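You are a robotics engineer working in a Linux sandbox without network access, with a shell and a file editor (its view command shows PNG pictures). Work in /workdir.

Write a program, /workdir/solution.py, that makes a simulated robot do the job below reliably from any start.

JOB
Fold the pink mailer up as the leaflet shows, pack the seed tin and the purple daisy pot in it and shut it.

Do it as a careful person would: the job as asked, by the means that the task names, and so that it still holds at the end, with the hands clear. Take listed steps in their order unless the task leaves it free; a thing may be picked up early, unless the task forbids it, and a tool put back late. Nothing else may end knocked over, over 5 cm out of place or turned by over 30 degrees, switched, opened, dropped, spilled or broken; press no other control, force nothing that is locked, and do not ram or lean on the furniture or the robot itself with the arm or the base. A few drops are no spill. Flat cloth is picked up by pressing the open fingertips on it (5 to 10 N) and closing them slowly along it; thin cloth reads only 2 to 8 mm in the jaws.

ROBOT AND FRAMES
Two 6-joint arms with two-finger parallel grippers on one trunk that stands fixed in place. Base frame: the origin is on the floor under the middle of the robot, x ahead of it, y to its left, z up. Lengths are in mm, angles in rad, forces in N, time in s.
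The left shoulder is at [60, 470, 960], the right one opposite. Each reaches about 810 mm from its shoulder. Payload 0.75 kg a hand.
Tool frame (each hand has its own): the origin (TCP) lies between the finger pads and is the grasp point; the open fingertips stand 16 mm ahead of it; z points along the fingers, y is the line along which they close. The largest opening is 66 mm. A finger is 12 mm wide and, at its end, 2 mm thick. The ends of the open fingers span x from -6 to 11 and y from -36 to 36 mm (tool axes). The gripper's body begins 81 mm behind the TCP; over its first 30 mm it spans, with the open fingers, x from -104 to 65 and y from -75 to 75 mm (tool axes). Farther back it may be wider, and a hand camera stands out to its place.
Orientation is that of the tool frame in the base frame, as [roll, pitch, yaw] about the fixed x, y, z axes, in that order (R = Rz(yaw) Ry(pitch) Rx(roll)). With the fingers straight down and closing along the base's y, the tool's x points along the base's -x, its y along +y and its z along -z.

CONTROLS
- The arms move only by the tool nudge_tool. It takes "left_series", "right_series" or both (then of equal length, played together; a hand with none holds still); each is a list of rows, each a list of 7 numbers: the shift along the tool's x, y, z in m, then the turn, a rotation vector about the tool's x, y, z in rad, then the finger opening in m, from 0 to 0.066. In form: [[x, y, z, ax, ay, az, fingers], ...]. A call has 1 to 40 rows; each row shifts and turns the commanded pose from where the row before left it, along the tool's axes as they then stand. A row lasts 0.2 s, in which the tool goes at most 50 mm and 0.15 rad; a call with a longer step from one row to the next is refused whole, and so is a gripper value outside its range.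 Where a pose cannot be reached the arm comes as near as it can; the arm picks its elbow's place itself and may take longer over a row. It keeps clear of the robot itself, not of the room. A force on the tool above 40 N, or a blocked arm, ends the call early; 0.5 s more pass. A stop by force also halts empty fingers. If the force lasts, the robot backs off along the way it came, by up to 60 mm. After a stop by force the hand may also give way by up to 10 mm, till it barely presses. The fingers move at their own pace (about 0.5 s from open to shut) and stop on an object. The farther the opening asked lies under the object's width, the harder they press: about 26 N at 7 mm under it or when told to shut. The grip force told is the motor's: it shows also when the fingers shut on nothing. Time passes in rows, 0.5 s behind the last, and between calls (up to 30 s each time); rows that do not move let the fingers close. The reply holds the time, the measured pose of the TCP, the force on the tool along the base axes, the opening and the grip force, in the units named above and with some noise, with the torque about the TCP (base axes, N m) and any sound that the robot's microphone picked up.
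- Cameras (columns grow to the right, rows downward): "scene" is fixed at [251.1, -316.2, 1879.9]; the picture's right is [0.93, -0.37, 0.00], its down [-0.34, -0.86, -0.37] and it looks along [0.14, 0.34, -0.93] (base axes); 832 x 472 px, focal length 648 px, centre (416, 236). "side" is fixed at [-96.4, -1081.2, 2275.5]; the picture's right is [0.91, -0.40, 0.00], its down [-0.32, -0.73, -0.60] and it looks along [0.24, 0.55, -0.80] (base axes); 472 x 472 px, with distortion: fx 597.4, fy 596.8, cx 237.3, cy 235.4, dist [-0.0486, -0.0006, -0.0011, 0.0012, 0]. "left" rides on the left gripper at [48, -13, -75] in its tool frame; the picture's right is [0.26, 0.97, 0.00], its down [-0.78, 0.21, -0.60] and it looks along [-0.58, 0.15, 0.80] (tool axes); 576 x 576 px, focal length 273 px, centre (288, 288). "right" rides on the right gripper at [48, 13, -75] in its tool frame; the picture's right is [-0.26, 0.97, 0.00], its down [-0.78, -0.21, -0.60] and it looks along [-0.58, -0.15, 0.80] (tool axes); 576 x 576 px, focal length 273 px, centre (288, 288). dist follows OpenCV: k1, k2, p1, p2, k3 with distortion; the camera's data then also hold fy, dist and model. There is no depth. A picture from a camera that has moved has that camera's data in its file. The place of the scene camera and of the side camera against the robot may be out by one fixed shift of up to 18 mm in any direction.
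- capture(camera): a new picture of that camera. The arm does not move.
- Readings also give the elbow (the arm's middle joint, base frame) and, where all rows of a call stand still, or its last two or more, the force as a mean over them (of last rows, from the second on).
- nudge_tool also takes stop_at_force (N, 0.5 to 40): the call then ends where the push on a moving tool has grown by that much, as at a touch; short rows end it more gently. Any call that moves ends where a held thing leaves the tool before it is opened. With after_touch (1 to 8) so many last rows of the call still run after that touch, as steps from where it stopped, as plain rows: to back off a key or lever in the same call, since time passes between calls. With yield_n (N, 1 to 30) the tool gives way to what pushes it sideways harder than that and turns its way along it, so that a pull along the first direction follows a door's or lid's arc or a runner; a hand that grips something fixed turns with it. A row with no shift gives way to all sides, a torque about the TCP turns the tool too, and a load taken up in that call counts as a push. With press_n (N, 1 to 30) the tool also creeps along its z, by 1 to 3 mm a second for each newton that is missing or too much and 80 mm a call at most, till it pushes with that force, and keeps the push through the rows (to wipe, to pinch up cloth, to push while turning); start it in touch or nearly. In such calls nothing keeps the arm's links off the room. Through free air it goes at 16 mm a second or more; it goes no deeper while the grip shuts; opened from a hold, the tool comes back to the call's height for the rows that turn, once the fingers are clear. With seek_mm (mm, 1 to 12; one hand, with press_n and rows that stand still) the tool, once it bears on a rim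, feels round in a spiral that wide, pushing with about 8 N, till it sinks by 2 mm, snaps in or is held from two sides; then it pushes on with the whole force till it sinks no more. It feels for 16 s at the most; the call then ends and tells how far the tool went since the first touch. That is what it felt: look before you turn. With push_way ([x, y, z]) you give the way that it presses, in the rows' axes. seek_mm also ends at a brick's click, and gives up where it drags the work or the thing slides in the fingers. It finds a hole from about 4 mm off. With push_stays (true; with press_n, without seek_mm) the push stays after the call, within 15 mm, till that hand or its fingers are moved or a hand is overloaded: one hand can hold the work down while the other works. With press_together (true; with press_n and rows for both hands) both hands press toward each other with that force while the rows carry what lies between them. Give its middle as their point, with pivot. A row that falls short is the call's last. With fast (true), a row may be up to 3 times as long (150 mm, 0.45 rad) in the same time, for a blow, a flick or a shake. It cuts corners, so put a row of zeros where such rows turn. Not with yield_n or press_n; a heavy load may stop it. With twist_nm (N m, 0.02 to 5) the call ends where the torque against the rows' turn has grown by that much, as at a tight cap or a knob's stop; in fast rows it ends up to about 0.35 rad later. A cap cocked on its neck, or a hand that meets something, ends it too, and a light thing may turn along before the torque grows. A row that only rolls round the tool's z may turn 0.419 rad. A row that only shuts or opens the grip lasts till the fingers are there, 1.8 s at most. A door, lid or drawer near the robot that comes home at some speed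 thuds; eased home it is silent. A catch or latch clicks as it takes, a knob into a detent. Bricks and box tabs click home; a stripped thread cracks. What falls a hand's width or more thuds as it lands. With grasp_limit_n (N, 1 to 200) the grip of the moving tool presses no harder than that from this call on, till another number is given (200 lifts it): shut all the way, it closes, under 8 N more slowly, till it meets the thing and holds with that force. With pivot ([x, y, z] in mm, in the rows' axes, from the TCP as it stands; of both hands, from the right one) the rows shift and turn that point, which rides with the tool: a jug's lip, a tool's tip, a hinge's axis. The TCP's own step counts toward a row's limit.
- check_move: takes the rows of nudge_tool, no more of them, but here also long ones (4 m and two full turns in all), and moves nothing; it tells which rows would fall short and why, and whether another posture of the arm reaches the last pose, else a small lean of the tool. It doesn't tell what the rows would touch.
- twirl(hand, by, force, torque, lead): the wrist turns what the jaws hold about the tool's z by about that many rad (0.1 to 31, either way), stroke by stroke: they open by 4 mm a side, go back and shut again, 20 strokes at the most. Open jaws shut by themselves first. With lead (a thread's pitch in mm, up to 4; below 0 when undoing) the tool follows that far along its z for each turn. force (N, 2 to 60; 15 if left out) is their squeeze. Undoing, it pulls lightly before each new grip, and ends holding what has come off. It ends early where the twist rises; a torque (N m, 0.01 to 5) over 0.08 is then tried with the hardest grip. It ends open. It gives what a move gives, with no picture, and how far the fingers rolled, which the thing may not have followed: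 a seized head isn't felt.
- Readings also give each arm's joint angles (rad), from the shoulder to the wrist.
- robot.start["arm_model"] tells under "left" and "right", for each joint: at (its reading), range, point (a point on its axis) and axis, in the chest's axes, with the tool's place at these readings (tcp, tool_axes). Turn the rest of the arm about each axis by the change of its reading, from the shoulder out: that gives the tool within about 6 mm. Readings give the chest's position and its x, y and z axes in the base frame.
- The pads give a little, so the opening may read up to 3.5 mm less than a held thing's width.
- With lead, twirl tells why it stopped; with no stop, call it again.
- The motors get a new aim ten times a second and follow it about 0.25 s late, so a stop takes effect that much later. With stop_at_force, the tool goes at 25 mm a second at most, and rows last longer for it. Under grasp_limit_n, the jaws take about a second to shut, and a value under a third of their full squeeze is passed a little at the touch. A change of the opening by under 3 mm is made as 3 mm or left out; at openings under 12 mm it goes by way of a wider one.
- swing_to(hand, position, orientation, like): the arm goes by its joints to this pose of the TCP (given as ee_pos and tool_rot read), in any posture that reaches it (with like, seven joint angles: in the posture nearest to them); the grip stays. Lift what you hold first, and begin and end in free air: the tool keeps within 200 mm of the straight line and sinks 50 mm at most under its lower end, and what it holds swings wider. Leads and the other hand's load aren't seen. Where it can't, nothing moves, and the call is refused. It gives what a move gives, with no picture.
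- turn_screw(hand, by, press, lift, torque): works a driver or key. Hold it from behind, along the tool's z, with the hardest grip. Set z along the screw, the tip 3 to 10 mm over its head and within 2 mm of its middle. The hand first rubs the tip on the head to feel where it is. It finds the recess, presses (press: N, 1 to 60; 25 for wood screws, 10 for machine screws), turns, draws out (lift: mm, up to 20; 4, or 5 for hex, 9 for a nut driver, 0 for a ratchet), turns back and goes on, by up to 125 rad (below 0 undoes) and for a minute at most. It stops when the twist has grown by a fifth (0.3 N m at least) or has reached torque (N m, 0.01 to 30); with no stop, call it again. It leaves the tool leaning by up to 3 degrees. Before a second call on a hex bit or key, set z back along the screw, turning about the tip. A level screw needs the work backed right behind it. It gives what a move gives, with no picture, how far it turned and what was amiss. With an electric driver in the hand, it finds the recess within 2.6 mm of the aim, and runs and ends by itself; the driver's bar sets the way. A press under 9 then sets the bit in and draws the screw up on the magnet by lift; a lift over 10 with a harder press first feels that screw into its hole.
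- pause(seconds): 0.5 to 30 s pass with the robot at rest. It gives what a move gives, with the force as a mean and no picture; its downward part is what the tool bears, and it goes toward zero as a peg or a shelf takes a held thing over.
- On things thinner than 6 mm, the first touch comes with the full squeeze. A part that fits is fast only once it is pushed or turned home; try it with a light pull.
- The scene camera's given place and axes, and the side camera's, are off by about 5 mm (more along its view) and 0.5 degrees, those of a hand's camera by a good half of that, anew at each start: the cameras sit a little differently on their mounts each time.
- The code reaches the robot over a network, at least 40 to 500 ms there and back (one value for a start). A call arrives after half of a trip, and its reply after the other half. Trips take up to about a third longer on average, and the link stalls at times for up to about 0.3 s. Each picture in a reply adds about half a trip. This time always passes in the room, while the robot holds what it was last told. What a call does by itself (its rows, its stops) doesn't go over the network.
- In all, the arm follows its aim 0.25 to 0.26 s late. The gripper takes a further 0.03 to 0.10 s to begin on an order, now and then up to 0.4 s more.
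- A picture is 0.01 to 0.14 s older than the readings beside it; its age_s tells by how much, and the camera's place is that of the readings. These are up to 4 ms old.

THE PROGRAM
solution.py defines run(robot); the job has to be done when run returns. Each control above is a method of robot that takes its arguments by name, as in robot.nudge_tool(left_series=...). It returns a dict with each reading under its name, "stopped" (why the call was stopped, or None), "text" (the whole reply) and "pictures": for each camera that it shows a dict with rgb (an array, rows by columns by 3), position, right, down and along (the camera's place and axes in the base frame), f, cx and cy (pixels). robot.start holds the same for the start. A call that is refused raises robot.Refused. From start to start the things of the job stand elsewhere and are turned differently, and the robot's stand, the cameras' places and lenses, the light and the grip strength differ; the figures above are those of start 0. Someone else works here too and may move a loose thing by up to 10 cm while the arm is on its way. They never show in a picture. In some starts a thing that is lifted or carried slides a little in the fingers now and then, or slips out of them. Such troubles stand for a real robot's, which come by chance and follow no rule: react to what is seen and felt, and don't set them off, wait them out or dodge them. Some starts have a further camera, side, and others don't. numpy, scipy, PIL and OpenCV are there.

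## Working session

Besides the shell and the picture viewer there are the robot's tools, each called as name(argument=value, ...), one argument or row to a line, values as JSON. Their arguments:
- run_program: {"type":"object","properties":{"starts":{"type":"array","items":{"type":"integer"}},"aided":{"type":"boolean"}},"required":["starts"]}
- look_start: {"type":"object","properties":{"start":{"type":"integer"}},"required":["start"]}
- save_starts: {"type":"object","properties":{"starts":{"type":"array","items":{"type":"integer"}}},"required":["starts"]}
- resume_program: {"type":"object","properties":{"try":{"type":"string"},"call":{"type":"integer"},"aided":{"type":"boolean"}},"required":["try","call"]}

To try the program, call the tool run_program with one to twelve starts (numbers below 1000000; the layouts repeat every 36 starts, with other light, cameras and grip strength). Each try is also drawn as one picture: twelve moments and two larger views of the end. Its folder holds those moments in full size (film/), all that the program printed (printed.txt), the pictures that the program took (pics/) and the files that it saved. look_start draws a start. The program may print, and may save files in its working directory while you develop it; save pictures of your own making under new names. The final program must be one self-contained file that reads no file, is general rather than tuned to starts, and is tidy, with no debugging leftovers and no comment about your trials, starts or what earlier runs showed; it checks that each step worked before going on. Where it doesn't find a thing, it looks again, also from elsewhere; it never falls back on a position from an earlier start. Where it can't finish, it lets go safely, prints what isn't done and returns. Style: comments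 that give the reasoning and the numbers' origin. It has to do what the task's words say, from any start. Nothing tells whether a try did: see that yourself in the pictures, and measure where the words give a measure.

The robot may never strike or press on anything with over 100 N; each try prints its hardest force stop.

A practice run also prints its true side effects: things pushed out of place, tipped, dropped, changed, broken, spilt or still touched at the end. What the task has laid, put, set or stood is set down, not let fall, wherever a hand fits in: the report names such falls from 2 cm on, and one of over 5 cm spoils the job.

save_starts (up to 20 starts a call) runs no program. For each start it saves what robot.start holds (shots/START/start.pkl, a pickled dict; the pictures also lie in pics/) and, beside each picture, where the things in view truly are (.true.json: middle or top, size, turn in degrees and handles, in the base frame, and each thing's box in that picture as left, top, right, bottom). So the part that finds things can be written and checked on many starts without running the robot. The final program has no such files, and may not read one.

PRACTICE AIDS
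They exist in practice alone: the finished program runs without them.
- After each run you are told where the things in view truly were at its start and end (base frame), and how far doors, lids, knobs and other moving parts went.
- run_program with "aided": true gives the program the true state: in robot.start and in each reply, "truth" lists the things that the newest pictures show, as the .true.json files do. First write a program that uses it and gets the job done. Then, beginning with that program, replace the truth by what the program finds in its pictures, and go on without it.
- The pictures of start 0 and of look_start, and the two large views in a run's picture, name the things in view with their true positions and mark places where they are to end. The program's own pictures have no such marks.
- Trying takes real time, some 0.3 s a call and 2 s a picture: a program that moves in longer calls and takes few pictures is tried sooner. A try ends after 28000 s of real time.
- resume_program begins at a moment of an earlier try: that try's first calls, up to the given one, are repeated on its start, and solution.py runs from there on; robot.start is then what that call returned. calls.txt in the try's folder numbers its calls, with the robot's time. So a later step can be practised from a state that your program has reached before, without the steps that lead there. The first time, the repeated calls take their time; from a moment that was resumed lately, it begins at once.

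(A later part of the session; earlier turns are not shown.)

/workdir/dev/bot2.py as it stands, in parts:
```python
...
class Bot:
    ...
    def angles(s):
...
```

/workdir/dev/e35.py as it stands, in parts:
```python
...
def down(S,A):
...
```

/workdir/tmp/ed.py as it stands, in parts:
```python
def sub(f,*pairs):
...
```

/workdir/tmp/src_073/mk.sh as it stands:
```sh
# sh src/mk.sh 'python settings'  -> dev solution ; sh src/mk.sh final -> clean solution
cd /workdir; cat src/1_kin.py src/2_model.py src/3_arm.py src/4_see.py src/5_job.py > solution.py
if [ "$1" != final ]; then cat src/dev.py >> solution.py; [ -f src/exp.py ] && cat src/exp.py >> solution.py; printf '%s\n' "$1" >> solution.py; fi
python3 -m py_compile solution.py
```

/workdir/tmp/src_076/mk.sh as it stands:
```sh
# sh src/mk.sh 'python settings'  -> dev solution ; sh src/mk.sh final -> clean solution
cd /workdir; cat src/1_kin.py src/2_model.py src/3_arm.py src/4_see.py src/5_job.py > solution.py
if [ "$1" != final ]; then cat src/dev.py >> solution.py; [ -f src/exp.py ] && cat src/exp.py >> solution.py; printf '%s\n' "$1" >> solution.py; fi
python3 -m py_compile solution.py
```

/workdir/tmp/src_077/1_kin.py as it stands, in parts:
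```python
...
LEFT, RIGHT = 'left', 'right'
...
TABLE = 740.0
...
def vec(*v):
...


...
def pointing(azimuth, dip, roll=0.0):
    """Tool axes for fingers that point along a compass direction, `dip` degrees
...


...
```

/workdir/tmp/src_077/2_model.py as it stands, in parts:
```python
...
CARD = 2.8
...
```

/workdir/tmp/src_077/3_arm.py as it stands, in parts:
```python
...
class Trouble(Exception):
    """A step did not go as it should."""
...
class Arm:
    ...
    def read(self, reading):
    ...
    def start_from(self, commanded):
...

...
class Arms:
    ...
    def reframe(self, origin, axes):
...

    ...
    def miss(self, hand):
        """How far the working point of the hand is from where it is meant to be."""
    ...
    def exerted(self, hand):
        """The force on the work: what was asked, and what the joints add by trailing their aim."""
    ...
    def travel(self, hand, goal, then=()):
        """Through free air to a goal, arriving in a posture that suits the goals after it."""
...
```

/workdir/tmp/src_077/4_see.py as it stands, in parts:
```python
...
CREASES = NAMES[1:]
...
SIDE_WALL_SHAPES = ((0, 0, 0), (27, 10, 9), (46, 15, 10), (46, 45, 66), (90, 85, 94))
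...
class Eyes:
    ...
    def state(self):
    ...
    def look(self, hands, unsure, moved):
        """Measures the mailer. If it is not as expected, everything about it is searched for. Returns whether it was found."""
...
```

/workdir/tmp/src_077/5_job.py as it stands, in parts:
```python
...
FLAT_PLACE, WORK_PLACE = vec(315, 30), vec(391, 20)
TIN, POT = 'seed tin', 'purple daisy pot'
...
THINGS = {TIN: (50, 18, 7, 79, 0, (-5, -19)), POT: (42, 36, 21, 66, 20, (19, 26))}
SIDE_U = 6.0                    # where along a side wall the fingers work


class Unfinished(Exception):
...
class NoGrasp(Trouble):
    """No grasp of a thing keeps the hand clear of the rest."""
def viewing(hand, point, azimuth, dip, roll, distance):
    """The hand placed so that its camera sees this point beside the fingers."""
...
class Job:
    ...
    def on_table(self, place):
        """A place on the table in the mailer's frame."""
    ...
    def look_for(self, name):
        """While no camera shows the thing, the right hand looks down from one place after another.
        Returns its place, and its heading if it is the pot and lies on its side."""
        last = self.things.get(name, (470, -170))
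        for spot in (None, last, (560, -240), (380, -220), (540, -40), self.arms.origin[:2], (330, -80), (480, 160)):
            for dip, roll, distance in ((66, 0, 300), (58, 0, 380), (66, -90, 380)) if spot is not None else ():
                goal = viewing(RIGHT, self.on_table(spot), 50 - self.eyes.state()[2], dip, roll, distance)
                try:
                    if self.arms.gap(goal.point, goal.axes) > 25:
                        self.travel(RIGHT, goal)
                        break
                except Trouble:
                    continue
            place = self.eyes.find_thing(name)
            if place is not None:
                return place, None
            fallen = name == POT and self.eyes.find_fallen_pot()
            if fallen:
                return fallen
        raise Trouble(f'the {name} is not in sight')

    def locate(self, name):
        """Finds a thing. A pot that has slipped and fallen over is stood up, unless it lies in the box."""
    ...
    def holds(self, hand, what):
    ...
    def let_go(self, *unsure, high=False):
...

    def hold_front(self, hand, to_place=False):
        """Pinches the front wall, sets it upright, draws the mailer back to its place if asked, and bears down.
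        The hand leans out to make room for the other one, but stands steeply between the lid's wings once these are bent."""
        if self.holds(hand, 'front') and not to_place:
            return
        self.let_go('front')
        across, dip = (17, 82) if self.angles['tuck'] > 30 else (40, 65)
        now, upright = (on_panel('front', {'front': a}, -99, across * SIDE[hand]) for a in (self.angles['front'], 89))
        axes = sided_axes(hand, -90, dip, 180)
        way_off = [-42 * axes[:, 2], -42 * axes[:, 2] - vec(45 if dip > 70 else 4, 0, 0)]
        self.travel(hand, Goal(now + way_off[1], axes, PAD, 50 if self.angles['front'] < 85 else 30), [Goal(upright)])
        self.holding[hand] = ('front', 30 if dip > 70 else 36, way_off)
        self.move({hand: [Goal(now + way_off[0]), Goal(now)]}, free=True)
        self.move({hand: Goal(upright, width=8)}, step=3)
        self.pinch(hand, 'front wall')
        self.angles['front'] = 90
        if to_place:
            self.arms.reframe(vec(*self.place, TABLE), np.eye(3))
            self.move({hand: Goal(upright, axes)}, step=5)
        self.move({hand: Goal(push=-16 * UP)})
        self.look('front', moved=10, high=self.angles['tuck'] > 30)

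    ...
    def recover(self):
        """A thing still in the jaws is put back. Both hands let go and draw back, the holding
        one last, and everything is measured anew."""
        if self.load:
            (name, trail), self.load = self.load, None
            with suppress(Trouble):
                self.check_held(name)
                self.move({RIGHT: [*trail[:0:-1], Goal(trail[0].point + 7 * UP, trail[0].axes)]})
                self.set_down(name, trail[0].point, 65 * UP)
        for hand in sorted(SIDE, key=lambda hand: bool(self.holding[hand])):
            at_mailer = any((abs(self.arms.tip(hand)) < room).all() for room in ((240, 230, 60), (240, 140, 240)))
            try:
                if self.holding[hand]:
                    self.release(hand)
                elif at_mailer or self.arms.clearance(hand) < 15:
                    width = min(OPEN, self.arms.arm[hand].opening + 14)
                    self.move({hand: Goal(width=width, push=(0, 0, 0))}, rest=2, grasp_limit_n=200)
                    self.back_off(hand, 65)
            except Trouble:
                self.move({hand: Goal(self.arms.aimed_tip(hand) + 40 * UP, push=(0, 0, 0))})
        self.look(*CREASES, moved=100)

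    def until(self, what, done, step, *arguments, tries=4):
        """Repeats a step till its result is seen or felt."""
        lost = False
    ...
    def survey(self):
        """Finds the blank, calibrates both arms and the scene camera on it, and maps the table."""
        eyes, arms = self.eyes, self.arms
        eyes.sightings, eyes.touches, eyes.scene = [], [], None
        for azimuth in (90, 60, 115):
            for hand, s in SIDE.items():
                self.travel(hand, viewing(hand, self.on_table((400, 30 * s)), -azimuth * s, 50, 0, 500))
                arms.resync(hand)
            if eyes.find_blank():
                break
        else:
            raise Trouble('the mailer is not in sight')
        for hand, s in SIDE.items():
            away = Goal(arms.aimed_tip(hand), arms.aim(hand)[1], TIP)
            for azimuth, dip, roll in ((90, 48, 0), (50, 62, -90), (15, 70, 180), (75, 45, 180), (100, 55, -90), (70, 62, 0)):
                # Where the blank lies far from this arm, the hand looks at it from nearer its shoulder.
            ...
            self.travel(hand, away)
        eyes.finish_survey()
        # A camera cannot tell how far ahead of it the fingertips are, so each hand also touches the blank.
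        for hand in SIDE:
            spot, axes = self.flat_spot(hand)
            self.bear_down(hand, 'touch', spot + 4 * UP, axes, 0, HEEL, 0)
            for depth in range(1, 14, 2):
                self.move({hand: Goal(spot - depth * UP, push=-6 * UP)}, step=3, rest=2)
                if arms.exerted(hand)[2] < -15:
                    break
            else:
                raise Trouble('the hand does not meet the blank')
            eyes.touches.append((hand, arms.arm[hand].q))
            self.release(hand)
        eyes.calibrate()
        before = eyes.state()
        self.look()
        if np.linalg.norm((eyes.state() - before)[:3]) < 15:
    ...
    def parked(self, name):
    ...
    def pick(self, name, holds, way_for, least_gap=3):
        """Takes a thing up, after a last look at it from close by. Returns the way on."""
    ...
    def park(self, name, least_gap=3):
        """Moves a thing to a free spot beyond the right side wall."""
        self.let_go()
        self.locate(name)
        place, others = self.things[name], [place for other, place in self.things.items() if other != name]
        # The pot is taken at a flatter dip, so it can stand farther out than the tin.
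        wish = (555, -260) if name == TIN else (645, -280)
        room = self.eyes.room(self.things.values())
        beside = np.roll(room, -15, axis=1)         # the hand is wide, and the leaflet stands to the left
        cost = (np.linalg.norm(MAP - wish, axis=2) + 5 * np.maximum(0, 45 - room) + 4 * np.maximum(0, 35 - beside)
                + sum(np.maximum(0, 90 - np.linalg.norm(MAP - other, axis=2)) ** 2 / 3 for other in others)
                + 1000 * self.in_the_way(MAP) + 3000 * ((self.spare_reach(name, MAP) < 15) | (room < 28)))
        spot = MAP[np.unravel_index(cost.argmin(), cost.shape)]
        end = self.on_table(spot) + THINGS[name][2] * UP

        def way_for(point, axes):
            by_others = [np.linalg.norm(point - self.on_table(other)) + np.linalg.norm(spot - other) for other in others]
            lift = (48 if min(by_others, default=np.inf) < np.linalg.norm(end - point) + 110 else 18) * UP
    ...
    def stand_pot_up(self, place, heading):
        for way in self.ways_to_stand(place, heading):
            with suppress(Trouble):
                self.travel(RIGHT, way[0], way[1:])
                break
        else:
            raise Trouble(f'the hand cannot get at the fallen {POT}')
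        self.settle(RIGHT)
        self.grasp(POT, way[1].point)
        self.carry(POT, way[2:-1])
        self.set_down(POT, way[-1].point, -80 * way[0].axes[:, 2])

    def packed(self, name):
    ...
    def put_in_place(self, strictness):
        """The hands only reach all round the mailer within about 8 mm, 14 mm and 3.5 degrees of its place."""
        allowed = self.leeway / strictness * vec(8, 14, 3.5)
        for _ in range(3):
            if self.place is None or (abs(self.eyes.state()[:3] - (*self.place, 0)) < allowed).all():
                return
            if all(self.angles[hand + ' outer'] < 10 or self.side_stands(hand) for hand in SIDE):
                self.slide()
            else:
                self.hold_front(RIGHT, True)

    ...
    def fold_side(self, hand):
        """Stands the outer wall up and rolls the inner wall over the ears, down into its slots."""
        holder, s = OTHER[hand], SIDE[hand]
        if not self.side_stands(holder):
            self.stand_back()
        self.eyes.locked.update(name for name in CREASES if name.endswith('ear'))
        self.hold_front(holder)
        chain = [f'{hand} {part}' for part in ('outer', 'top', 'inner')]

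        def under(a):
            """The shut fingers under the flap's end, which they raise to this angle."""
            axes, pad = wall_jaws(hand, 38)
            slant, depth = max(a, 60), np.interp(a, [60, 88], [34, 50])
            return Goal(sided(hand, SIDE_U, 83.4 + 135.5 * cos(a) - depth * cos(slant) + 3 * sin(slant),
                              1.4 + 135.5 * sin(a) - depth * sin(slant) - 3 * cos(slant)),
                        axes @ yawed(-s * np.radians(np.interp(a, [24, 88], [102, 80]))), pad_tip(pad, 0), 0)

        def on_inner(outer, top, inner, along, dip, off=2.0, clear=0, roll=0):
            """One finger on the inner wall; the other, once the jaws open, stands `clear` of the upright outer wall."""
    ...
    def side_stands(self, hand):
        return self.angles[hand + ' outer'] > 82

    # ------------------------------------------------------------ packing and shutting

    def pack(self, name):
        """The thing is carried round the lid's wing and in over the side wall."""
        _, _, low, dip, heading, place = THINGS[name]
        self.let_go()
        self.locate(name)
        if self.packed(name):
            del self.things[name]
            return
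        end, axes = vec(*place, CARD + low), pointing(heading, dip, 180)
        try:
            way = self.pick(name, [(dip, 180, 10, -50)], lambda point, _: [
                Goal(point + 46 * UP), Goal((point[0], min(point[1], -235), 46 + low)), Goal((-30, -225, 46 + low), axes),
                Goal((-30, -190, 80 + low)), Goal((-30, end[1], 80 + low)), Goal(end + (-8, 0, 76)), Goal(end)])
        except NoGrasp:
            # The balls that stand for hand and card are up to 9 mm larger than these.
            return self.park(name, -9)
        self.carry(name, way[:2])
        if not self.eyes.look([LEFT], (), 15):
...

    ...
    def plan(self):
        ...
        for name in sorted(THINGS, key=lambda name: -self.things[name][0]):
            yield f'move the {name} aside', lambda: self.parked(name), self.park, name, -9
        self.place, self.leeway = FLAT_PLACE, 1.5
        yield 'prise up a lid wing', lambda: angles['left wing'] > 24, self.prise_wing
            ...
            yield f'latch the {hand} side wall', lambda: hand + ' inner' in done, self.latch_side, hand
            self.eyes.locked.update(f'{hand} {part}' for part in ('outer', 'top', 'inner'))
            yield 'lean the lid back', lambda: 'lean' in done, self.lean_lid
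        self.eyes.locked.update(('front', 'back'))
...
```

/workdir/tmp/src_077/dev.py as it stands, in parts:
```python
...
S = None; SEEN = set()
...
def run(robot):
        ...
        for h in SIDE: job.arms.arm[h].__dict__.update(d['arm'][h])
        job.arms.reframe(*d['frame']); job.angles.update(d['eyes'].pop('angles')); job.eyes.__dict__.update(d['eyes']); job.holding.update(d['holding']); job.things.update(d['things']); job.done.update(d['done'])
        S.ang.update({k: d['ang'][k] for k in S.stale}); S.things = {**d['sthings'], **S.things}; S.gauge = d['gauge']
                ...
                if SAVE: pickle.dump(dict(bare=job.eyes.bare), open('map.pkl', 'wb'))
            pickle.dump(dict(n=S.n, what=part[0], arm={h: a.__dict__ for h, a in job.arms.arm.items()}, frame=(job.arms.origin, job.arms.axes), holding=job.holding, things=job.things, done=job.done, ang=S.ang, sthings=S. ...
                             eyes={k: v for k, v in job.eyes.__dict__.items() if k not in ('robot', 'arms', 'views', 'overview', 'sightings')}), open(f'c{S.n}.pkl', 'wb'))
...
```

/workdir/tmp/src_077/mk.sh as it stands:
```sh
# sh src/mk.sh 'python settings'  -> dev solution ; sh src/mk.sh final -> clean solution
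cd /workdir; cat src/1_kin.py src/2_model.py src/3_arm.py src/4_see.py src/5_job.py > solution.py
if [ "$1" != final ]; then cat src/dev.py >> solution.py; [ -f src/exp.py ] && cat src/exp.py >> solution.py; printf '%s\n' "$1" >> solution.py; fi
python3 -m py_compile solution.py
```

```bash
cd /workdir; cat > tmp/e17a.py <<'EOF'
exec(open('/workdir/tmp/ed.py').read())
sub('5_job.py',
"""                self.travel(hand, viewing(hand, self.on_table((400, 30 * s)), -azimuth * s, 50, 0, 500))
""","""                self.travel(hand, viewing(hand, self.on_table((400, 30 * s)), -azimuth * s - eyes.state()[2], 50, 0, 500))
""",
"""                if arms.exerted(hand)[2] < -15:
""","""                if arms.exerted(hand)[2] < -15 or arms.miss(hand)[2] > 4.5:      # stretched far, an arm is too soft for 15 N
""",
"""        self.look(*CREASES, moved=100)

    def until(self, what, done, step, *arguments, tries=4):
""","""        if 'survey' in self.done:
            self.look(*CREASES, moved=100)

    def until(self, what, done, step, *arguments, tries=6):
""",
"""            raise Trouble(f'the hand cannot get at the fallen {POT}')
""","""            raise NoGrasp(f'the hand cannot get at the fallen {POT}')
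""",
"""        return self.angles[hand + ' outer'] > 82
""","""        \"\"\"Once its tabs are home a wall is upright; the cameras may then still read it as leaning by some degrees.\"\"\"
        return self.angles[hand + ' outer'] > (72 if hand + ' inner' in self.done else 82)
""",
"""            self.eyes.locked.update(f'{hand} {part}' for part in ('outer', 'top', 'inner'))
""","""            chain = [f'{hand} {part}' for part in ('outer', 'top', 'inner')]
            self.eyes.locked.update(chain)
            angles.update(zip(chain, SIDE_WALL_SHAPES[-1]))
""",
"""        self.let_go()
        self.locate(name)
        if self.packed(name):
            del self.things[name]
            return
        end, axes = vec(*place, CARD + low), pointing(heading, dip, 180)
        try:
            way = self.pick(""","""        end, axes = vec(*place, CARD + low), pointing(heading, dip, 180)
        self.let_go()
        try:
            self.locate(name)
            if self.packed(name):
                del self.things[name]
                return
            way = self.pick(""",
"""            # The balls that stand for hand and card are up to 9 mm larger than these.
            return self.park(name, -9)
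""","""            return self.fetch_out(name)
""",
"""    def pack(self, name):
""","""    def fetch_out(self, name):
        \"\"\"Parks a thing that has got too near the box to be packed from there. Where the hand
        does not fit in at all, the box is first drawn aside by more than half the hand's width.\"\"\"
        try:
            self.park(name, TIGHT)
        except NoGrasp:
            self.hold_front(LEFT, WORK_PLACE + (0, 130))
            self.park(name, TIGHT)

    def pack(self, name):
""",
"""self.parked(name), self.park, name, -9
""","""self.parked(name), self.park, name, TIGHT
""",
"""SIDE_U = 6.0                    # where along a side wall the fingers work
""","""SIDE_U = 6.0                    # where along a side wall the fingers work
TIGHT = -9                      # the least gap there can be: the balls that stand for hand and card are that much too large
""",
"""    def hold_front(self, hand, to_place=False):
        \"\"\"Pinches the front wall, sets it upright, draws the mailer back to its place if asked, and bears down.
""","""    def hold_front(self, hand, place=None):
        \"\"\"Pinches the front wall, sets it upright, draws the mailer to a place if one is given, and bears down.
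""",
"""        if self.holds(hand, 'front') and not to_place:
""","""        if self.holds(hand, 'front') and place is None:
""",
"""        if to_place:
            self.arms.reframe(vec(*self.place, TABLE), np.eye(3))
""","""        if place is not None:
            self.arms.reframe(vec(*place, TABLE), np.eye(3))
""",
"""self.hold_front(RIGHT, True)""","""self.hold_front(RIGHT, self.place)""")
EOF
python3 tmp/e17a.py; cat tmp/ed.py; sed -n '/^class Eyes/,$p' src/4_see.py
```

```text
def sub(f,*pairs):
    f='/workdir/src/'+f; s=open(f).read()
    for a,b in zip(pairs[::2],pairs[1::2]):
        assert s.count(a)==1,(s.count(a),a)
        s=s.replace(a,b)
    open(f,'w').write(s)
class Eyes:
    """The cameras, their calibration, and what they have shown of the mailer."""

    def __init__(self, robot, arms):
        self.robot, self.arms = robot, arms
        self.mount = {hand: np.zeros(6) for hand in SIDE}
        self.scene = None               # the scene camera's pose, once it has been set by the blank
        self.overview = self.bare = None
        self.angles = dict.fromkeys(CREASES, 0.0)
        self.locked = set()             # creases that a latched side wall holds
        self.views, self.sightings, self.touches = [], [], []

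    def state(self):
        axes = self.arms.axes
        return vec(*self.arms.origin[:2], np.degrees(np.arctan2(axes[1, 0], axes[0, 0])), *self.angles.values())

    def believe(self, state):
        self.arms.reframe(vec(*state[:2], TABLE), yawed(np.radians(state[2])))
        self.angles.update(zip(CREASES, state[3:]))

    def shoot(self, camera):
        return self.robot.capture(camera=camera)['pictures'][camera]

    def on_tool(self, hand, picture):
        (axes, place), (p, R) = given_pose(picture), self.arms.arm[hand].measured
        return R.T @ axes, R.T @ (place - p)

    def view(self, camera):
        picture = self.shoot(camera)
        if camera == 'scene':
            return View(picture, *(self.scene or given_pose(picture)), (0.0003, 0.3))
        pose = camera_pose(self.arms.arm[camera].pose(), self.on_tool(camera, picture), self.mount[camera])
        return View(picture, *pose, (0.004, 1.0))

    def look(self, hands, unsure, moved):
        """Measures the mailer. If it is not as expected, everything about it is searched for. Returns whether it was found."""
        views = self.views = [self.view(camera) for camera in ('scene', *hands)]
        for doubts in ((unsure, moved), (CREASES, 100)):
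            state = measure(views, self.state(), *doubts, self.locked)
            wrong, seen = np.array([view.misfit(Shape(state)) for view in views]).T
            if wrong.max() < 0.08 and seen.max() > 0.3:
                self.believe(state)
                return True
        return False

    def find_thing(self, name, views=None):
        """Where a thing stands, if these views, or new ones by the right hand and the scene camera, show it well.
        Other pale things reach a share of 0.75. In the box, where there is nothing else, the rim stands out less."""
        diameter, height = THINGS[name][:2]
        for view in views or map(self.view, (RIGHT, 'scene')):
            place, share = find_disc(view, diameter / 2, height, name == POT)
            if share > 0.8 or share > 0.6 and self.in_box(place):
                return place

    def find_fallen_pot(self):
        """The place and heading of the pot if the right hand sees it lying. Standing, it reaches a share of 0.55."""
        place, heading, share = find_lying_pot(self.view(RIGHT))
        return (place, heading) if share > 0.65 else None

    def in_box(self, place):
        return (abs(self.arms.from_base(vec(*place, TABLE), np.eye(3))[0][:2]) < (45, 65)).all()

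    def sight(self, hand):
        """Finds the hand's camera against the flat blank, for the calibration."""
        picture, arm, state = self.shoot(hand), self.arms.arm[hand], self.state()
        on_tool = self.on_tool(hand, picture)
        view = View(picture, *camera_pose(arm.pose(), on_tool, self.mount[hand]), (0.1, 25))
        count = fit([view], state, np.zeros(len(state)), (50, 40, 30, 20, 12, 8, 5, 3, 2, 2))[1]
        if count >= 100:
            self.sightings.append((hand, arm.q, on_tool, self.arms.from_base(view.place, view.axes), view))
            self.calibrate()
        return count >= 100

    def calibrate(self):
        """The joints read some degrees off, and the shoulders and the hands' cameras sit some millimetres off,
        the same all through a start. These errors and the blank's place are what best explains all sightings and touches."""
        state = self.state()
        spread = np.r_[30, 30, 3, np.tile(np.r_[[0.02] * 3, [0.06] * 3, 4, 3, 1.5, 0.005, 0.005, [0.005] * 3, [2.5] * 3], 2)]

        def parts(change):
            return {hand: (own[:6], seat_of(hand, own[6:11]), own[11:]) for hand, own in zip(SIDE, change[3:].reshape(2, -1))}

        def misses(x):
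            change, errors, out = x * spread, parts(x * spread), [x]
            origin, axes = vec(*(state[:2] + change[:2]), TABLE), yawed(np.radians(state[2] + change[2]))
            for hand, q, on_tool, (place, seen), _ in self.sightings:
                offset, seat, mount = errors[hand]
                tool = seated(hand, q + offset, seat)
                R, c = camera_pose(tool, on_tool, mount)
                error, ahead = axes @ seen @ R.T, 90 * tool[1][:, 2]
                out += [(origin + axes @ place + error @ ahead - c - ahead) / 0.7, turn_of(error) / 0.004]
            for hand, q in self.touches:
                p, R = seated(hand, q + errors[hand][0], errors[hand][1])
                out.append([((p + R @ HEEL)[2] - TABLE - ON_CARD) / 0.4])
            return np.concatenate(out)

        change = least_squares(misses, np.zeros(len(spread)), loss='soft_l1', f_scale=2).x * spread
        for hand, (offset, seat, mount) in parts(change).items():
            self.arms.arm[hand].recalibrate(offset, seat)
            self.mount[hand] = mount
        state[:3] += change[:3]
        scene = self.scene and self.arms.from_base(*self.scene[::-1])
        self.believe(state)
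        self.scene = scene and self.arms.to_base(*scene)[::-1]

    def find_blank(self):
        """The scene camera alone places the blank better than the hands' do before their calibration."""
        flat = np.zeros(3 + len(CREASES))
        self.overview = self.view('scene')
        state, share = search([self.overview], flat)
        if share < 0.55:
            state, share = search([self.view(hand) for hand in SIDE], flat)
        if share >= 0.55:
            self.believe(state)
        return share >= 0.55

    def finish_survey(self):
        """Sets the scene camera by the blank and maps where the table is bare."""
        if min(sum(sighting[0] == hand for sighting in self.sightings) for hand in SIDE) < 3:
            raise Trouble('the hands had too few good views of the blank')
        scene, state = self.view('scene'), self.state()
        scene.slack = (0.01, 12)
        before, after = (search([view], state)[0] for view in (self.overview, scene))
        if np.linalg.norm((after - before)[:3]) > 9:
            raise Trouble('the blank has been moved')
        fit([scene], state, 0 * state, (20, 14, 10, 6, 4, 3, 2, 2))
        self.scene = (scene.axes, scene.place)
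        views = [scene]
        for _, _, _, (place, axes), view in self.sightings:
            view.place, view.axes = self.arms.to_base(place, axes)
            views.append(view)
        votes = sum(from_above(view, 2 * view.table + np.minimum(view.evidence, 0)) for view in views)
        self.bare = (votes > 0.5) | (from_above(scene, scene.silhouette(Shape(state)).astype(np.float32)) > 0)

    def room(self, things):
        """For each cell, how far it is to the table's edge or to anything but the mailer and these things."""
        for place in things:
            self.bare |= np.linalg.norm(MAP - place, axis=2) < 32
        solid = cv2.morphologyEx(self.bare.astype(np.uint8), cv2.MORPH_OPEN, np.ones((3, 3)))
        return CELL * cv2.distanceTransform(cv2.morphologyEx(solid, cv2.MORPH_CLOSE, np.ones((5, 5))), cv2.DIST_L2, 5)
```

```bash
cd /workdir; cat tmp/exp_pot.py | head -40; ls runs/077_start123/c*.pkl | tail -4; tail -12 runs/077_start123/sum.txt | cut -c1-170; awk '/-- pack the purple/,0' runs/077_start123/out.txt | cut -c1-150 | tail -32; cat tmp/lie.py; cat src/all.sh
```

```text
EXP=None
def pot_truth(): t=S.things[POT]; return np.round(t['centre']), t['tilt'], t['yaw']
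_until=Job.until
def until(self,what,*a,**k):
    if EXP and not hasattr(self,'exp'):
        self.exp=1
        for arm in self.arms.arm.values(): arm.read(S.start); arm.start_from(arm.measured); arm.sure=False
        self.recover(); print('EXP before',pot_truth())
        self.locate(POT); print('EXP after',pot_truth(),self.things[POT])
        for foot,spin in EXP:
            w=next(self.ways_to_stand(self.things[POT],foot)); A=[w[0].axes]+[g.axes for g in w[2:-1]]
            self.travel(RIGHT,Goal(w[-1].point-55*A[-1][:,2],A[-1],TIP,OPEN),[Goal(w[2].point,a) for a in A[::-1]]); self.settle(RIGHT)
            self.grasp(POT,w[-1].point); self.carry(POT,[Goal(w[2].point,a) for a in A[::-1]]); self.set_down(POT,w[1].point+3*UP,-80*A[0][:,2])
            f=self.look_for(POT); print('EXP laid',pot_truth(),f)
            if spin:
                p=self.on_table(f[0])+13*UP; h=f[1]-self.eyes.state()[2]
                for roll in (0,180):
                    way=[Goal(p+55*UP,pointing(h,90,roll),TIP,OPEN),Goal(p),*[Goal(p+20*UP,pointing(h+t*spin,90,roll)) for t in np.linspace(0,1,5)]]
                    try: self.travel(RIGHT,way[0],way[1:]); break
                    except Trouble as e: print(e)
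                self.settle(RIGHT); self.grasp(POT,p); self.carry(POT,way[2:]); self.set_down(POT,p,80*UP); print('EXP turned',pot_truth(),self.eyes.find_fallen_pot())
            self.locate(POT); print('EXP stood',pot_truth(),self.things[POT])
    return _until(self,what,*a,**k)
Job.until=until
runs/077_start123/c54.pkl
runs/077_start123/c545.pkl
runs/077_start123/c56.pkl
runs/077_start123/c78.pkl
c468 lean the lid back [390  19   0] lid=-7
   >> 497 heard: click, click
c503 fold the right side wall [392  21   1] RO=90 RT=82 RI=98
c503 latch the right side wall [392  21   1]
c503 lean the lid back [392  21   1]
c545 pack the seed tin [392  21   1]
   >> 560 stopped in row 1 (right hand): the held thing left the tool; the commanded pose is now the measured one
trying again to pack the purple daisy pot: the purple daisy pot is not in the jaws
trying again to pack the purple daisy pot: the hand cannot get at the fallen purple daisy pot
trying again to pack the purple daisy pot: the hand cannot get at the fallen purple daisy pot
trying again to pack the purple daisy pot: the hand cannot get at the fallen purple daisy pot
NOT DONE pack the purple daisy pot
-- pack the purple daisy pot
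547 THING purple daisy pot [ 571. -165.] err [1.  1.3]
548 hover.travel |r [180 -187 93] e[2 2 1] F[-7 -5 0] back=90
552 THING purple daisy pot [ 571.5 -164.5] err [1.5 1.8]
553 pack.pick |r [178 -188 44] e[1 0 0] F[1 1 3]
557 pick.grasp |r [177 -188 21] e[-1 -1 0] F[-1 0 3]
558 pick.grasp |r [178 -189 20] e[0 -1 -1] F[-1 0 6] w41.0
559 pack.carry |r [179 -187 69] e[2 1 2] F[0 0 -5] w41.8
#    >> 560 stopped in row 1 (right hand): the held thing left the tool; the commanded pose is now the measured one
563 pack.carry |r [176 -238 67] e[-1 -3 0] F[8 6 -3] w20.2
# trying again to pack the purple daisy pot: the purple daisy pot is not in the jaws
567 LOOK [391.8  21.4   0.7] front=90 back=90 lid=-8 tuck=2 LO=89 LT=85 LI=94 LFE=90 LBE=90 LW=2 RO=88 RT=85 RI=94 RFE=90 RBE=90 RW=-1 | err [-0.1  0.
569 THING purple daisy pot None
# trying again to pack the purple daisy pot: the hand cannot get at the fallen purple daisy pot
573 LOOK [391.8  21.3   0.7] front=90 back=90 lid=-8 tuck=2 LO=89 LT=85 LI=94 LFE=90 LBE=90 LW=2 RO=88 RT=85 RI=94 RFE=90 RBE=90 RW=-0 | err [-0.1  0.
575 THING purple daisy pot None
# trying again to pack the purple daisy pot: the hand cannot get at the fallen purple daisy pot
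579 LOOK [391.7  21.3   0.6] front=90 back=90 lid=-8 tuck=2 LO=89 LT=85 LI=94 LFE=90 LBE=90 LW=2 RO=88 RT=85 RI=94 RFE=90 RBE=90 RW=-0 | err [-0.1  0.
581 THING purple daisy pot None
# trying again to pack the purple daisy pot: the hand cannot get at the fallen purple daisy pot
# NOT DONE pack the purple daisy pot
import sys,os
src=open('/workdir/src/fake.py').read().split("f=Fake(N)")[0]; exec(src)
STOP_AFTER=os.environ['AFTER']; f=Fake(N); run(f); job=S.job; job.let_go(); builtins.print(job.things)
for place in eval(os.environ['AT']):
    o=[]; t0=time.process_time()
    for h0 in range(-180,180,30):
        h=h0; steps=0
        for k in range(4):
            w=next(job.ways_to_stand(vec(*place),h),None)
            if w is None: steps='x%d'%k; break
            d=w[-2].axes@w[0].axes.T@pointing(h-job.eyes.state()[2],13)[:,2]
            if d[2]<-.9: steps=k+1; break
            h=np.degrees(np.arctan2(d[1],d[0]))+job.eyes.state()[2]
        o.append(str(steps))
    builtins.print(place,' '.join(o),'%.1fs'%(time.process_time()-t0))
export OMP_NUM_THREADS=1 OPENBLAS_NUM_THREADS=1; cd /workdir
(for n in $(seq 0 2 35); do D=a python3 src/fake.py $n $1; grep PATH tmp/drya/sum.txt; done > tmp/d0.txt 2>&1 &  for n in $(seq 1 2 35); do D=b python3 src/fake.py $n $1;  grep PATH tmp/dryb/sum.txt; done > tmp/d1.txt 2>&1; wait); cat tmp/d0.txt tmp/d1.txt | sed 's/.JUMP[^,]*]\x27//' | cut -c1-200
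```

```bash
cd /workdir; sh src/mk.sh ''; time sh src/all.sh | awk '{print $1,$3,$4,$5,$6,$7,$8,$9}' | cut -c1-70 | paste - - | column -t -s$'\t' | head -20
cat > src/exp.py <<'EOF'
_until=Job.until
def until(self,what,*a,**k):
    if not hasattr(self,'exp'):
        self.exp=1
        for arm in self.arms.arm.values(): arm.read(S.start); arm.start_from(arm.measured); arm.sure=False
        self.recover()
    return _until(self,what,*a,**k)
Job.until=until
EOF
sh src/mk.sh "AIDED_LOOK=False; AIDED_THINGS=False; RESUME='077_start123/c545'"
```

```text
bash: column: command not found

real	1m59.514s
user	3m43.302s
sys	0m10.914s
```

```bash
cd /workdir; cat tmp/d0.txt tmp/d1.txt | sed 's/.JUMP[^,]*]\x27//' | awk '{print $1,$3,$5,$6}' | cut -c1-40 | tr '\n' ';'
```

```text
0 412 ['ALL DONE'];2 412 ['ALL DONE'];4 412 ['ALL DONE'];6 409 ['ALL DONE'];8 412 ['ALL DONE'];10 411 ['ALL DONE'];12 411 ['ALL DONE'];14 411 ['ALL DONE'];16 409 ['ALL DONE'];18 409 [, 'ALL;20 409 ['ALL DONE'];22 411 ['ALL DONE'];24 401 ['ALL DONE'];26 412 ['ALL DONE'];28 401 ['ALL DONE'];30 412 ['ALL DONE'];32 412 [, 'ALL;34 399 ['ALL DONE'];1 402 ['ALL DONE'];3 412 [, 'ALL;5 402 ['ALL DONE'];7 402 ['ALL DONE'];9 412 ['ALL DONE'];11 412 ['ALL DONE'];13 412 ['ALL DONE'];15 409 ['ALL DONE'];17 411 ['ALL DONE'];19 412 ['ALL DONE'];21 402 ['ALL DONE'];23 409 ['ALL DONE'];25 412 [, 'ALL;27 402 [, 'ALL;29 412 ['ALL DONE'];31 412 ['ALL DONE'];33 413 ['ALL DONE'];35 412 ['ALL DONE'];
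```

resume_program(
  try="077_start123",
  call=563,
  aided=true,
)

```text
start 123: the program ran to its end; ended at 993 s after 0 calls; force stops 0; side effects: none; picture: runs/078_start123/film.png
truly, at the start (base frame, mm): pink mailer middle [274.0, -14.0, 741.0], turned -107.0 degrees; seed tin middle [485.0, -225.0, 749.0], turned -66.0 degrees; pink mailer inside top [278.0, -15.0, 743.0], turned -107.0 degrees; purple daisy pot middle [383.0, -258.0, 758.0], turned -4.0 degrees; pink mailer left outer wall middle [308.0, 96.0, 741.0], turned to -0.0 degrees (shut 90.0, open 0.0); pink mailer back wall middle [356.0, -40.0, 741.0], turned to -0.0 degrees (shut 90.0, open 0.0); pink mailer left back ear middle [386.0, 59.0, 741.0], turned to 0.0 degrees (shut 90.0, open 0.0); pink mailer front wall middle [192.0, 12.0, 741.0], turned to 0.0 degrees (shut 90.0, open 0.0); pink mailer left wall top middle [319.0, 131.0, 741.0], turned to 0.0 degrees (shut 90.0, open 0.0); pink mailer left front ear middle [224.0, 110.0, 741.0], turned to -0.0 degrees (shut 90.0, open 0.0); pink mailer right lid wing middle [409.0, -157.0, 741.0], turned to 0.0 degrees (shut 90.0, open 0.0); pink mailer right outer wall middle [239.0, -125.0, 741.0], turned to -0.0 degrees (shut 90.0, open 0.0); pink mailer left inner wall middle [330.0, 164.0, 741.0], turned to 0.0 degrees (shut 90.0, open 0.0); pink mailer right back ear middle [324.0, -139.0, 741.0], turned to 0.0 degrees (shut 90.0, open 0.0); pink mailer lid middle [437.0, -65.0, 741.0], turned to -0.0 degrees (shut 90.0, open 0.0); pink mailer right front ear middle [162.0, -88.0, 741.0], turned to -0.0 degrees (shut 90.0, open 0.0)
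truly, at the end (base frame, mm): pink mailer middle [400.0, 19.0, 741.0], turned -89.0 degrees; seed tin middle [399.0, -1.0, 752.0], turned -76.0 degrees; pink mailer inside top [404.0, 19.0, 743.0], turned -89.0 degrees; purple daisy pot middle [503.0, -56.0, 759.0], turned 47.0 degrees; pink mailer left lid wing middle [460.0, 115.0, 859.0], turned to 2.0 degrees (shut 90.0, open 0.0); pink mailer right lid wing middle [463.0, -77.0, 858.0], turned to 0.1 degrees (shut 90.0, open 0.0); pink mailer left wall top middle [399.0, 99.0, 807.0], turned to 80.6 degrees (shut 90.0, open 0.0); pink mailer right back ear middle [431.0, -61.0, 773.0], turned to 89.5 degrees (shut 90.0, open 0.0); pink mailer tuck flap middle [473.0, 19.0, 939.0], turned to 0.0 degrees (shut 90.0, open 0.0); pink mailer left outer wall middle [398.0, 102.0, 774.0], turned to 89.6 degrees (shut 90.0, open 0.0); pink mailer left back ear middle [429.0, 99.0, 773.0], turned to 89.5 degrees (shut 90.0, open 0.0); pink mailer left inner wall middle [399.0, 95.0, 776.0], turned to 98.7 degrees (shut 90.0, open 0.0); pink mailer left front ear middle [368.0, 98.0, 773.0], turned to 89.5 degrees (shut 90.0, open 0.0); pink mailer right wall top middle [400.0, -62.0, 807.0], turned to 81.8 degrees (shut 90.0, open 0.0); leaflet middle [723.0, -41.0, 873.0], turned -95.0 degrees; pink mailer right outer wall middle [401.0, -65.0, 774.0], turned to 89.6 degrees (shut 90.0, open 0.0)
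truly, parts that move: pink mailer left outer wall turns from 90 (shut) to 0 (open) degrees: -0 at the start, -0.1 to 90.7 on the way, 89.6 at the end; pink mailer back wall turns from 90 (shut) to 0 (open) degrees: -0 at the start, -0 to 148.9 on the way, 89.2 at the end; pink mailer left back ear turns from 90 (shut) to 0 (open) degrees: 0 at the start, -16.1 to 172 on the way, 89.5 at the end; pink mailer front wall turns from 90 (shut) to 0 (open) degrees: 0 at the start, 0 to 142.8 on the way, 89.9 at the end; pink mailer left wall top turns from 90 (shut) to 0 (open) degrees: 0 at the start, 0 to 93.3 on the way, 80.6 at the end; pink mailer left front ear turns from 90 (shut) to 0 (open) degrees: -0 at the start, -10.1 to 172 on the way, 89.5 at the end; pink mailer right lid wing turns from 90 (shut) to 0 (open) degrees: 0 at the start, 0 to 0.1 on the way, 0.1 at the end; pink mailer right outer wall turns from 90 (shut) to 0 (open) degrees: -0 at the start, -1 to 90.4 on the way, 89.6 at the end
```

```bash
cd /workdir; cat runs/078_start123/sum.txt | cut -c1-200 | tail -20; cat runs/078_start123/printed.txt | tail -10 | cut -c1-200; tail -3 solution.py
```

```text
CRASH Traceback (most recent call last):
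  File "solution.py", line 2235, in run
    for i, part in enumerate(job.plan()):
                   ~~~~~~~~~^^^^^^^^^^^^
  File "solution.py", line 2042, in plan
    for name in sorted(THINGS, key=lambda name: -self.things[name][0]):
                ~~~~~~^^^^^^^^^^^^^^^^^^^^^^^^^^^^^^^^^^^^^^^^^^^^^^^^
  File "solution.py", line 2042, in <lambda>
    for name in sorted(THINGS, key=lambda name: -self.things[name][0]):
                                                 ~~~~~~~~~~~^^^^^^
KeyError: 'seed tin'

    return _until(self,what,*a,**k)
Job.until=until
AIDED_LOOK=False; AIDED_THINGS=False; RESUME='077_start123/c545'
```

```bash
cd /workdir; python3 - <<'EOF'
exec(open('/workdir/tmp/ed.py').read())
sub('dev.py',"job.things.update(d['things']);","job.things = type('D', (dict,), {'__missing__': lambda s, k: vec(0, 0)})(d['things']);",
"things=job.things, done","things=dict(job.things), done")
EOF
sh src/mk.sh "AIDED_LOOK=False; AIDED_THINGS=False; RESUME='077_start123/c545'"
```

```text
(no output)
```

resume_program(
  try="077_start123",
  call=563,
  aided=true,
)

```text
start 123: the program ran to its end; ended at 1512 s after 287 calls; force stops 0; side effects: none; picture: runs/079_start123/film.png
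truly, at the start (base frame, mm): pink mailer middle [274.0, -14.0, 741.0], turned -107.0 degrees; seed tin middle [485.0, -225.0, 749.0], turned -66.0 degrees; pink mailer inside top [278.0, -15.0, 743.0], turned -107.0 degrees; purple daisy pot middle [383.0, -258.0, 758.0], turned -4.0 degrees; pink mailer left outer wall middle [308.0, 96.0, 741.0], turned to -0.0 degrees (shut 90.0, open 0.0); pink mailer back wall middle [356.0, -40.0, 741.0], turned to -0.0 degrees (shut 90.0, open 0.0); pink mailer left back ear middle [386.0, 59.0, 741.0], turned to 0.0 degrees (shut 90.0, open 0.0); pink mailer front wall middle [192.0, 12.0, 741.0], turned to 0.0 degrees (shut 90.0, open 0.0); pink mailer left wall top middle [319.0, 131.0, 741.0], turned to 0.0 degrees (shut 90.0, open 0.0); pink mailer left front ear middle [224.0, 110.0, 741.0], turned to -0.0 degrees (shut 90.0, open 0.0); pink mailer right lid wing middle [409.0, -157.0, 741.0], turned to 0.0 degrees (shut 90.0, open 0.0); pink mailer right outer wall middle [239.0, -125.0, 741.0], turned to -0.0 degrees (shut 90.0, open 0.0); pink mailer left inner wall middle [330.0, 164.0, 741.0], turned to 0.0 degrees (shut 90.0, open 0.0); pink mailer right back ear middle [324.0, -139.0, 741.0], turned to 0.0 degrees (shut 90.0, open 0.0); pink mailer lid middle [437.0, -65.0, 741.0], turned to -0.0 degrees (shut 90.0, open 0.0); pink mailer right front ear middle [162.0, -88.0, 741.0], turned to -0.0 degrees (shut 90.0, open 0.0)
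truly, at the end (base frame, mm): pink mailer middle [393.0, 13.0, 741.0], turned -89.0 degrees; seed tin middle [392.0, -6.0, 752.0], turned -76.0 degrees; pink mailer inside top [397.0, 13.0, 743.0], turned -89.0 degrees; purple daisy pot middle [413.0, 41.0, 761.0], turned -15.0 degrees; pink mailer right wall top middle [394.0, -67.0, 806.0], turned to 92.9 degrees (shut 90.0, open 0.0); pink mailer left wall top middle [392.0, 93.0, 806.0], turned to 92.9 degrees (shut 90.0, open 0.0); pink mailer right outer wall middle [394.0, -70.0, 774.0], turned to 89.6 degrees (shut 90.0, open 0.0); pink mailer right lid wing middle [395.0, -58.0, 780.0], turned to 93.0 degrees (shut 90.0, open 0.0); pink mailer left outer wall middle [392.0, 97.0, 774.0], turned to 89.6 degrees (shut 90.0, open 0.0); pink mailer right inner wall middle [394.0, -63.0, 774.0], turned to 86.4 degrees (shut 90.0, open 0.0); pink mailer left lid wing middle [393.0, 84.0, 780.0], turned to 93.0 degrees (shut 90.0, open 0.0); pink mailer left inner wall middle [392.0, 90.0, 774.0], turned to 86.5 degrees (shut 90.0, open 0.0); pink mailer lid middle [393.0, 13.0, 804.0], turned to 91.3 degrees (shut 90.0, open 0.0); pink mailer back wall middle [446.0, 14.0, 774.0], turned to 91.2 degrees (shut 90.0, open 0.0); pink mailer tuck flap middle [341.0, 12.0, 773.0], turned to 88.3 degrees (shut 90.0, open 0.0); pink mailer front wall middle [338.0, 12.0, 774.0], turned to 89.2 degrees (shut 90.0, open 0.0)
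truly, parts that move: pink mailer left outer wall turns from 90 (shut) to 0 (open) degrees: -0 at the start, -0 to 90.4 on the way, 89.6 at the end; pink mailer back wall turns from 90 (shut) to 0 (open) degrees: -0 at the start, -0 to 91.2 on the way, 91.2 at the end; pink mailer left back ear turns from 90 (shut) to 0 (open) degrees: 0 at the start, 0 to 90 on the way, 90 at the end; pink mailer front wall turns from 90 (shut) to 0 (open) degrees: 0 at the start, 0 to 90.2 on the way, 89.2 at the end; pink mailer left wall top turns from 90 (shut) to 0 (open) degrees: 0 at the start, 0 to 94.1 on the way, 92.9 at the end; pink mailer left front ear turns from 90 (shut) to 0 (open) degrees: -0 at the start, -0 to 90 on the way, 89.9 at the end; pink mailer right lid wing turns from 90 (shut) to 0 (open) degrees: 0 at the start, 0 to 172 on the way, 93 at the end; pink mailer right outer wall turns from 90 (shut) to 0 (open) degrees: -0 at the start, -0 to 90.4 on the way, 89.6 at the end
```

```bash
cd /workdir; cat runs/079_start123/sum.txt | cut -c1-170 | tail -20; awk '/-- pack the purple/,/-- bend the tuck/' runs/079_start123/out.txt | cut -c1-130 | grep -v 'carry\|set_down\|settle' | head -70
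```

```text
c710 pack the purple daisy pot [386  19   1] front=90 back=89 lid=-7 LO=90 LT=93 LI=86 LFE=90 LBE=90 RO=90 RT=88 RI=91 RFE=90 RBE=90
c727 bend the tuck flap [386  22   0] tuck=67 RT=94 RI=86
c736 bend the left lid wing [386  22   1] LW=47
c755 bend the right lid wing [386  20   1] RW=46
c779 fold the left lid wing [387  15   0] LW=93
c806 fold the right lid wing [388  19   2] RW=93
c832 shut the lid [385  15   1] lid=91 tuck=88
ALL DONE
-- pack the purple daisy pot
   TEXT 546 time: 993.9
   TEXT 546 left_ee_pos: [422.2, 233.0, 956.1]
   TEXT 546 left_tool_rot: [3.079, 0.654, 1.59]
   TEXT 546 left_contact_force: [0.5, 0.6, 2.4]
   TEXT 546 left_torque: [-0.04, 0.0, 0.05]
   TEXT 546 left_width: 65.8
   TEXT 546 left_gripper_force: 0.0
   TEXT 546 left_joint angles: [0.321, 0.133, 0.0, 1.908, 0.752, 0.937, -1.618]
   TEXT 546 left_elbow: [152.9, 438.9, 1249.9]
   TEXT 546 right_ee_pos: [566.6, -215.6, 821.9]
   TEXT 546 right_tool_rot: [3.14, -0.45, 0.18]
   TEXT 546 right_contact_force: [8.0, 5.2, -3.6]
   TEXT 546 right_torque: [-0.14, 0.11, -0.01]
   TEXT 546 right_width: 20.2
   TEXT 546 right_gripper_force: 0.0
   TEXT 546 right_joint angles: [0.517, 0.656, 0.0, 1.475, -0.262, 0.599, -2.618]
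   TEXT 546 right_elbow: [259.9, -355.9, 1161.1]
   TEXT 546 chest position: [0.1, -0.1, 960.0]
   TEXT 546 chest axes: [[1.0, 0.0, 0.0], [0.0, 1.0, 0.0], [0.0, 0.0, 1.0]]
   TEXT 547 right joints allow a turn about the tool's z of: [4.538, -1.571]
   TEXT 549 taken
551 LOOK [391.6  22.    0.6] front=90 back=90 lid=-9 tuck=2 LO=90 LT=85 LI=94 LFE=90 LBE=90 LW=2 RO=90 RT=85 RI=94 RFE=90 RBE=90 R
553 THING purple daisy pot None
556 THING purple daisy pot None
   TEXT 558 left joints allow a turn about the tool's z of: [5.061, -1.047]
558 hold_front.travel |l [-57 58 84] e[1 0 0] F[-5 6 2] w29.8 front=90 back=89 lid=-7 LO=90 LT=81 LI=99 LFE=90 LBE=90 LW=2 RO=90 R
559 fetch_out.hold_front |l [-55 39 47] e[-1 -1 1] F[-3 4 2] w29.8
560 fetch_out.hold_front |l [-55 38 48] e[0 -2 1] F[5 -6 -2] w7.7
   TEXT 561 left_mean force: [3.68, -3.99, -0.61]
   TEXT 561 right_mean force: [-0.8, -0.72, 0.99]
561 hold_front.pinch |l [-55 38 48] e[0 -2 1] F[3 -4 -1] w1.9
562 fetch_out.hold_front |l [-54 37 47] e[1 -3 1] F[4 -4 0] w1.9 box(1,-3,-0,t0)
563 fetch_out.hold_front |l [-56 39 47] e[-1 -1 1] F[6 -5 6] w1.9
566 LOOK [390.2 150.7  -0.7] front=90 | err [-0.1  1.4 -0. ] tuck+3? LT+4 LI-5 RT+3 RI-4 0.2s 
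567 look.release |l [-56 55 85] e[3 -1 1] F[5 -3 -4] w35.8
571 LOOK [389.1 151.4  -0.2]  | err [-0.9  1.1  0.2] LT+4 LI-5 RT+3 RI-4 0.2s 
573 THING purple daisy pot None
575 stand_pot_up.travel |r [97 -212 67] e[0 -3 0] F[-6 -8 1]
579 stand_pot_up.grasp |r [108 -203 12] e[-2 -1 -1] F[-8 -7 3]
580 stand_pot_up.grasp |r [111 -203 12] e[2 -1 -1] F[0 -1 2] w35.5
594 THING purple daisy pot None
596 stand_pot_up.travel |r [100 -218 64] e[-2 -1 -3] F[-8 -6 1]
600 stand_pot_up.grasp |r [103 -205 11] e[-1 -2 -2] F[-8 -7 2]
601 stand_pot_up.grasp |r [105 -202 11] e[1 1 -2] F[2 2 3] w38.4
615 THING purple daisy pot None
617 stand_pot_up.travel |r [83 -222 61] e[1 2 3] F[-1 1 2]
621 stand_pot_up.grasp |r [108 -206 14] e[-2 -2 -1] F[-4 -3 4]
622 stand_pot_up.grasp |r [110 -205 14] e[1 -1 0] F[-2 -1 3] w39.1
635 THING purple daisy pot [494.5 -57.5] err [-0.6  1.7]
637 hover.travel |r [104 -207 92] e[-3 1 0] F[-5 -6 1]
641 THING purple daisy pot [495.5 -57.5] err [0.4 1.7]
642 park.pick |r [106 -208 44] e[-1 1 0] F[2 1 2]
646 pick.grasp |r [107 -209 20] e[0 0 -1] F[0 -1 3]
647 pick.grasp |r [107 -208 19] e[0 0 -2] F[-1 -1 3] w41.3
657 THING purple daisy pot [ 568.7 -251.7] err [1.7 1.6]
659 bear_down.travel |l [-2 103 77] e[3 1 1] F[1 2 2] w29.8
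660 slide.bear_down |l [-6 76 72] e[-1 0 -1] F[-4 1 4] w29.8
661 slide.bear_down |l [-5 76 66] e[0 0 -1] F[-2 0 16] w31.9 LT=87 LI=93
662 bear_down.travel |r [-6 -102 78] e[-1 1 2] F[-4 -4 3] w30.2 LT=90 LI=91
663 slide.bear_down |r [-5 -76 75] e[0 0 2] F[-5 -5 3] w30.2
665 slide.bear_down |r [-4 -76 66] e[1 0 -1] F[-1 0 15] w32.2 RT=84 RI=95
666 put_in_place.slide |l [-13 -60 62] e[-10 -6 -5] F[-3 4 12] w31.7 |r [-5 -205 66] e[-3 3 -1] F[2 10 9] w32.2 box(-3,-129,1,t0) 
667 put_in_place.slide |l [-12 -61 61] e[-10 -6 -6] F[-5 1 15] w31.7 |r [-5 -206 66] e[-3 2 -1] F[3 14 8] w32.4 box(-3,-130,1,t0)
668 put_in_place.slide |l [-12 -61 61] e[-9 -6 -6] F[-2 -6 15] w32.2 |r [-5 -207 67] e[-3 1 0] F[5 14 7] w32.4 box(-3,-131,1,t0) L
669 put_in_place.slide |l [-12 -60 60] e[-9 -5 -7] F[1 -15 14] w33.1 |r [-6 -207 67] e[-3 1 0] F[2 14 7] w32.4 box(-3,-131,1,t0) L
670 put_in_place.slide |l [-13 -59 63] e[-1 0 -4] F[6 -6 3] w31.2 |r [-6 -207 67] e[0 0 0] F[8 8 5] w31.7 box(-3,-131,1,t0)
671 slide.release |l [-11 -35 76] e[1 -1 0] F[5 -3 -6] w30.0 box(-3,-131,1,t1)
672 slide.release |r [-5 -230 77] e[1 3 1] F[5 3 -6] w30.2 box(-3,-132,1,t0)
678 LOOK [385.5  20.5   0.9]  | err [-0.1  1.6 -0.1] LT-8 LI+8 RT-3 RI+3 0.2s 
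```

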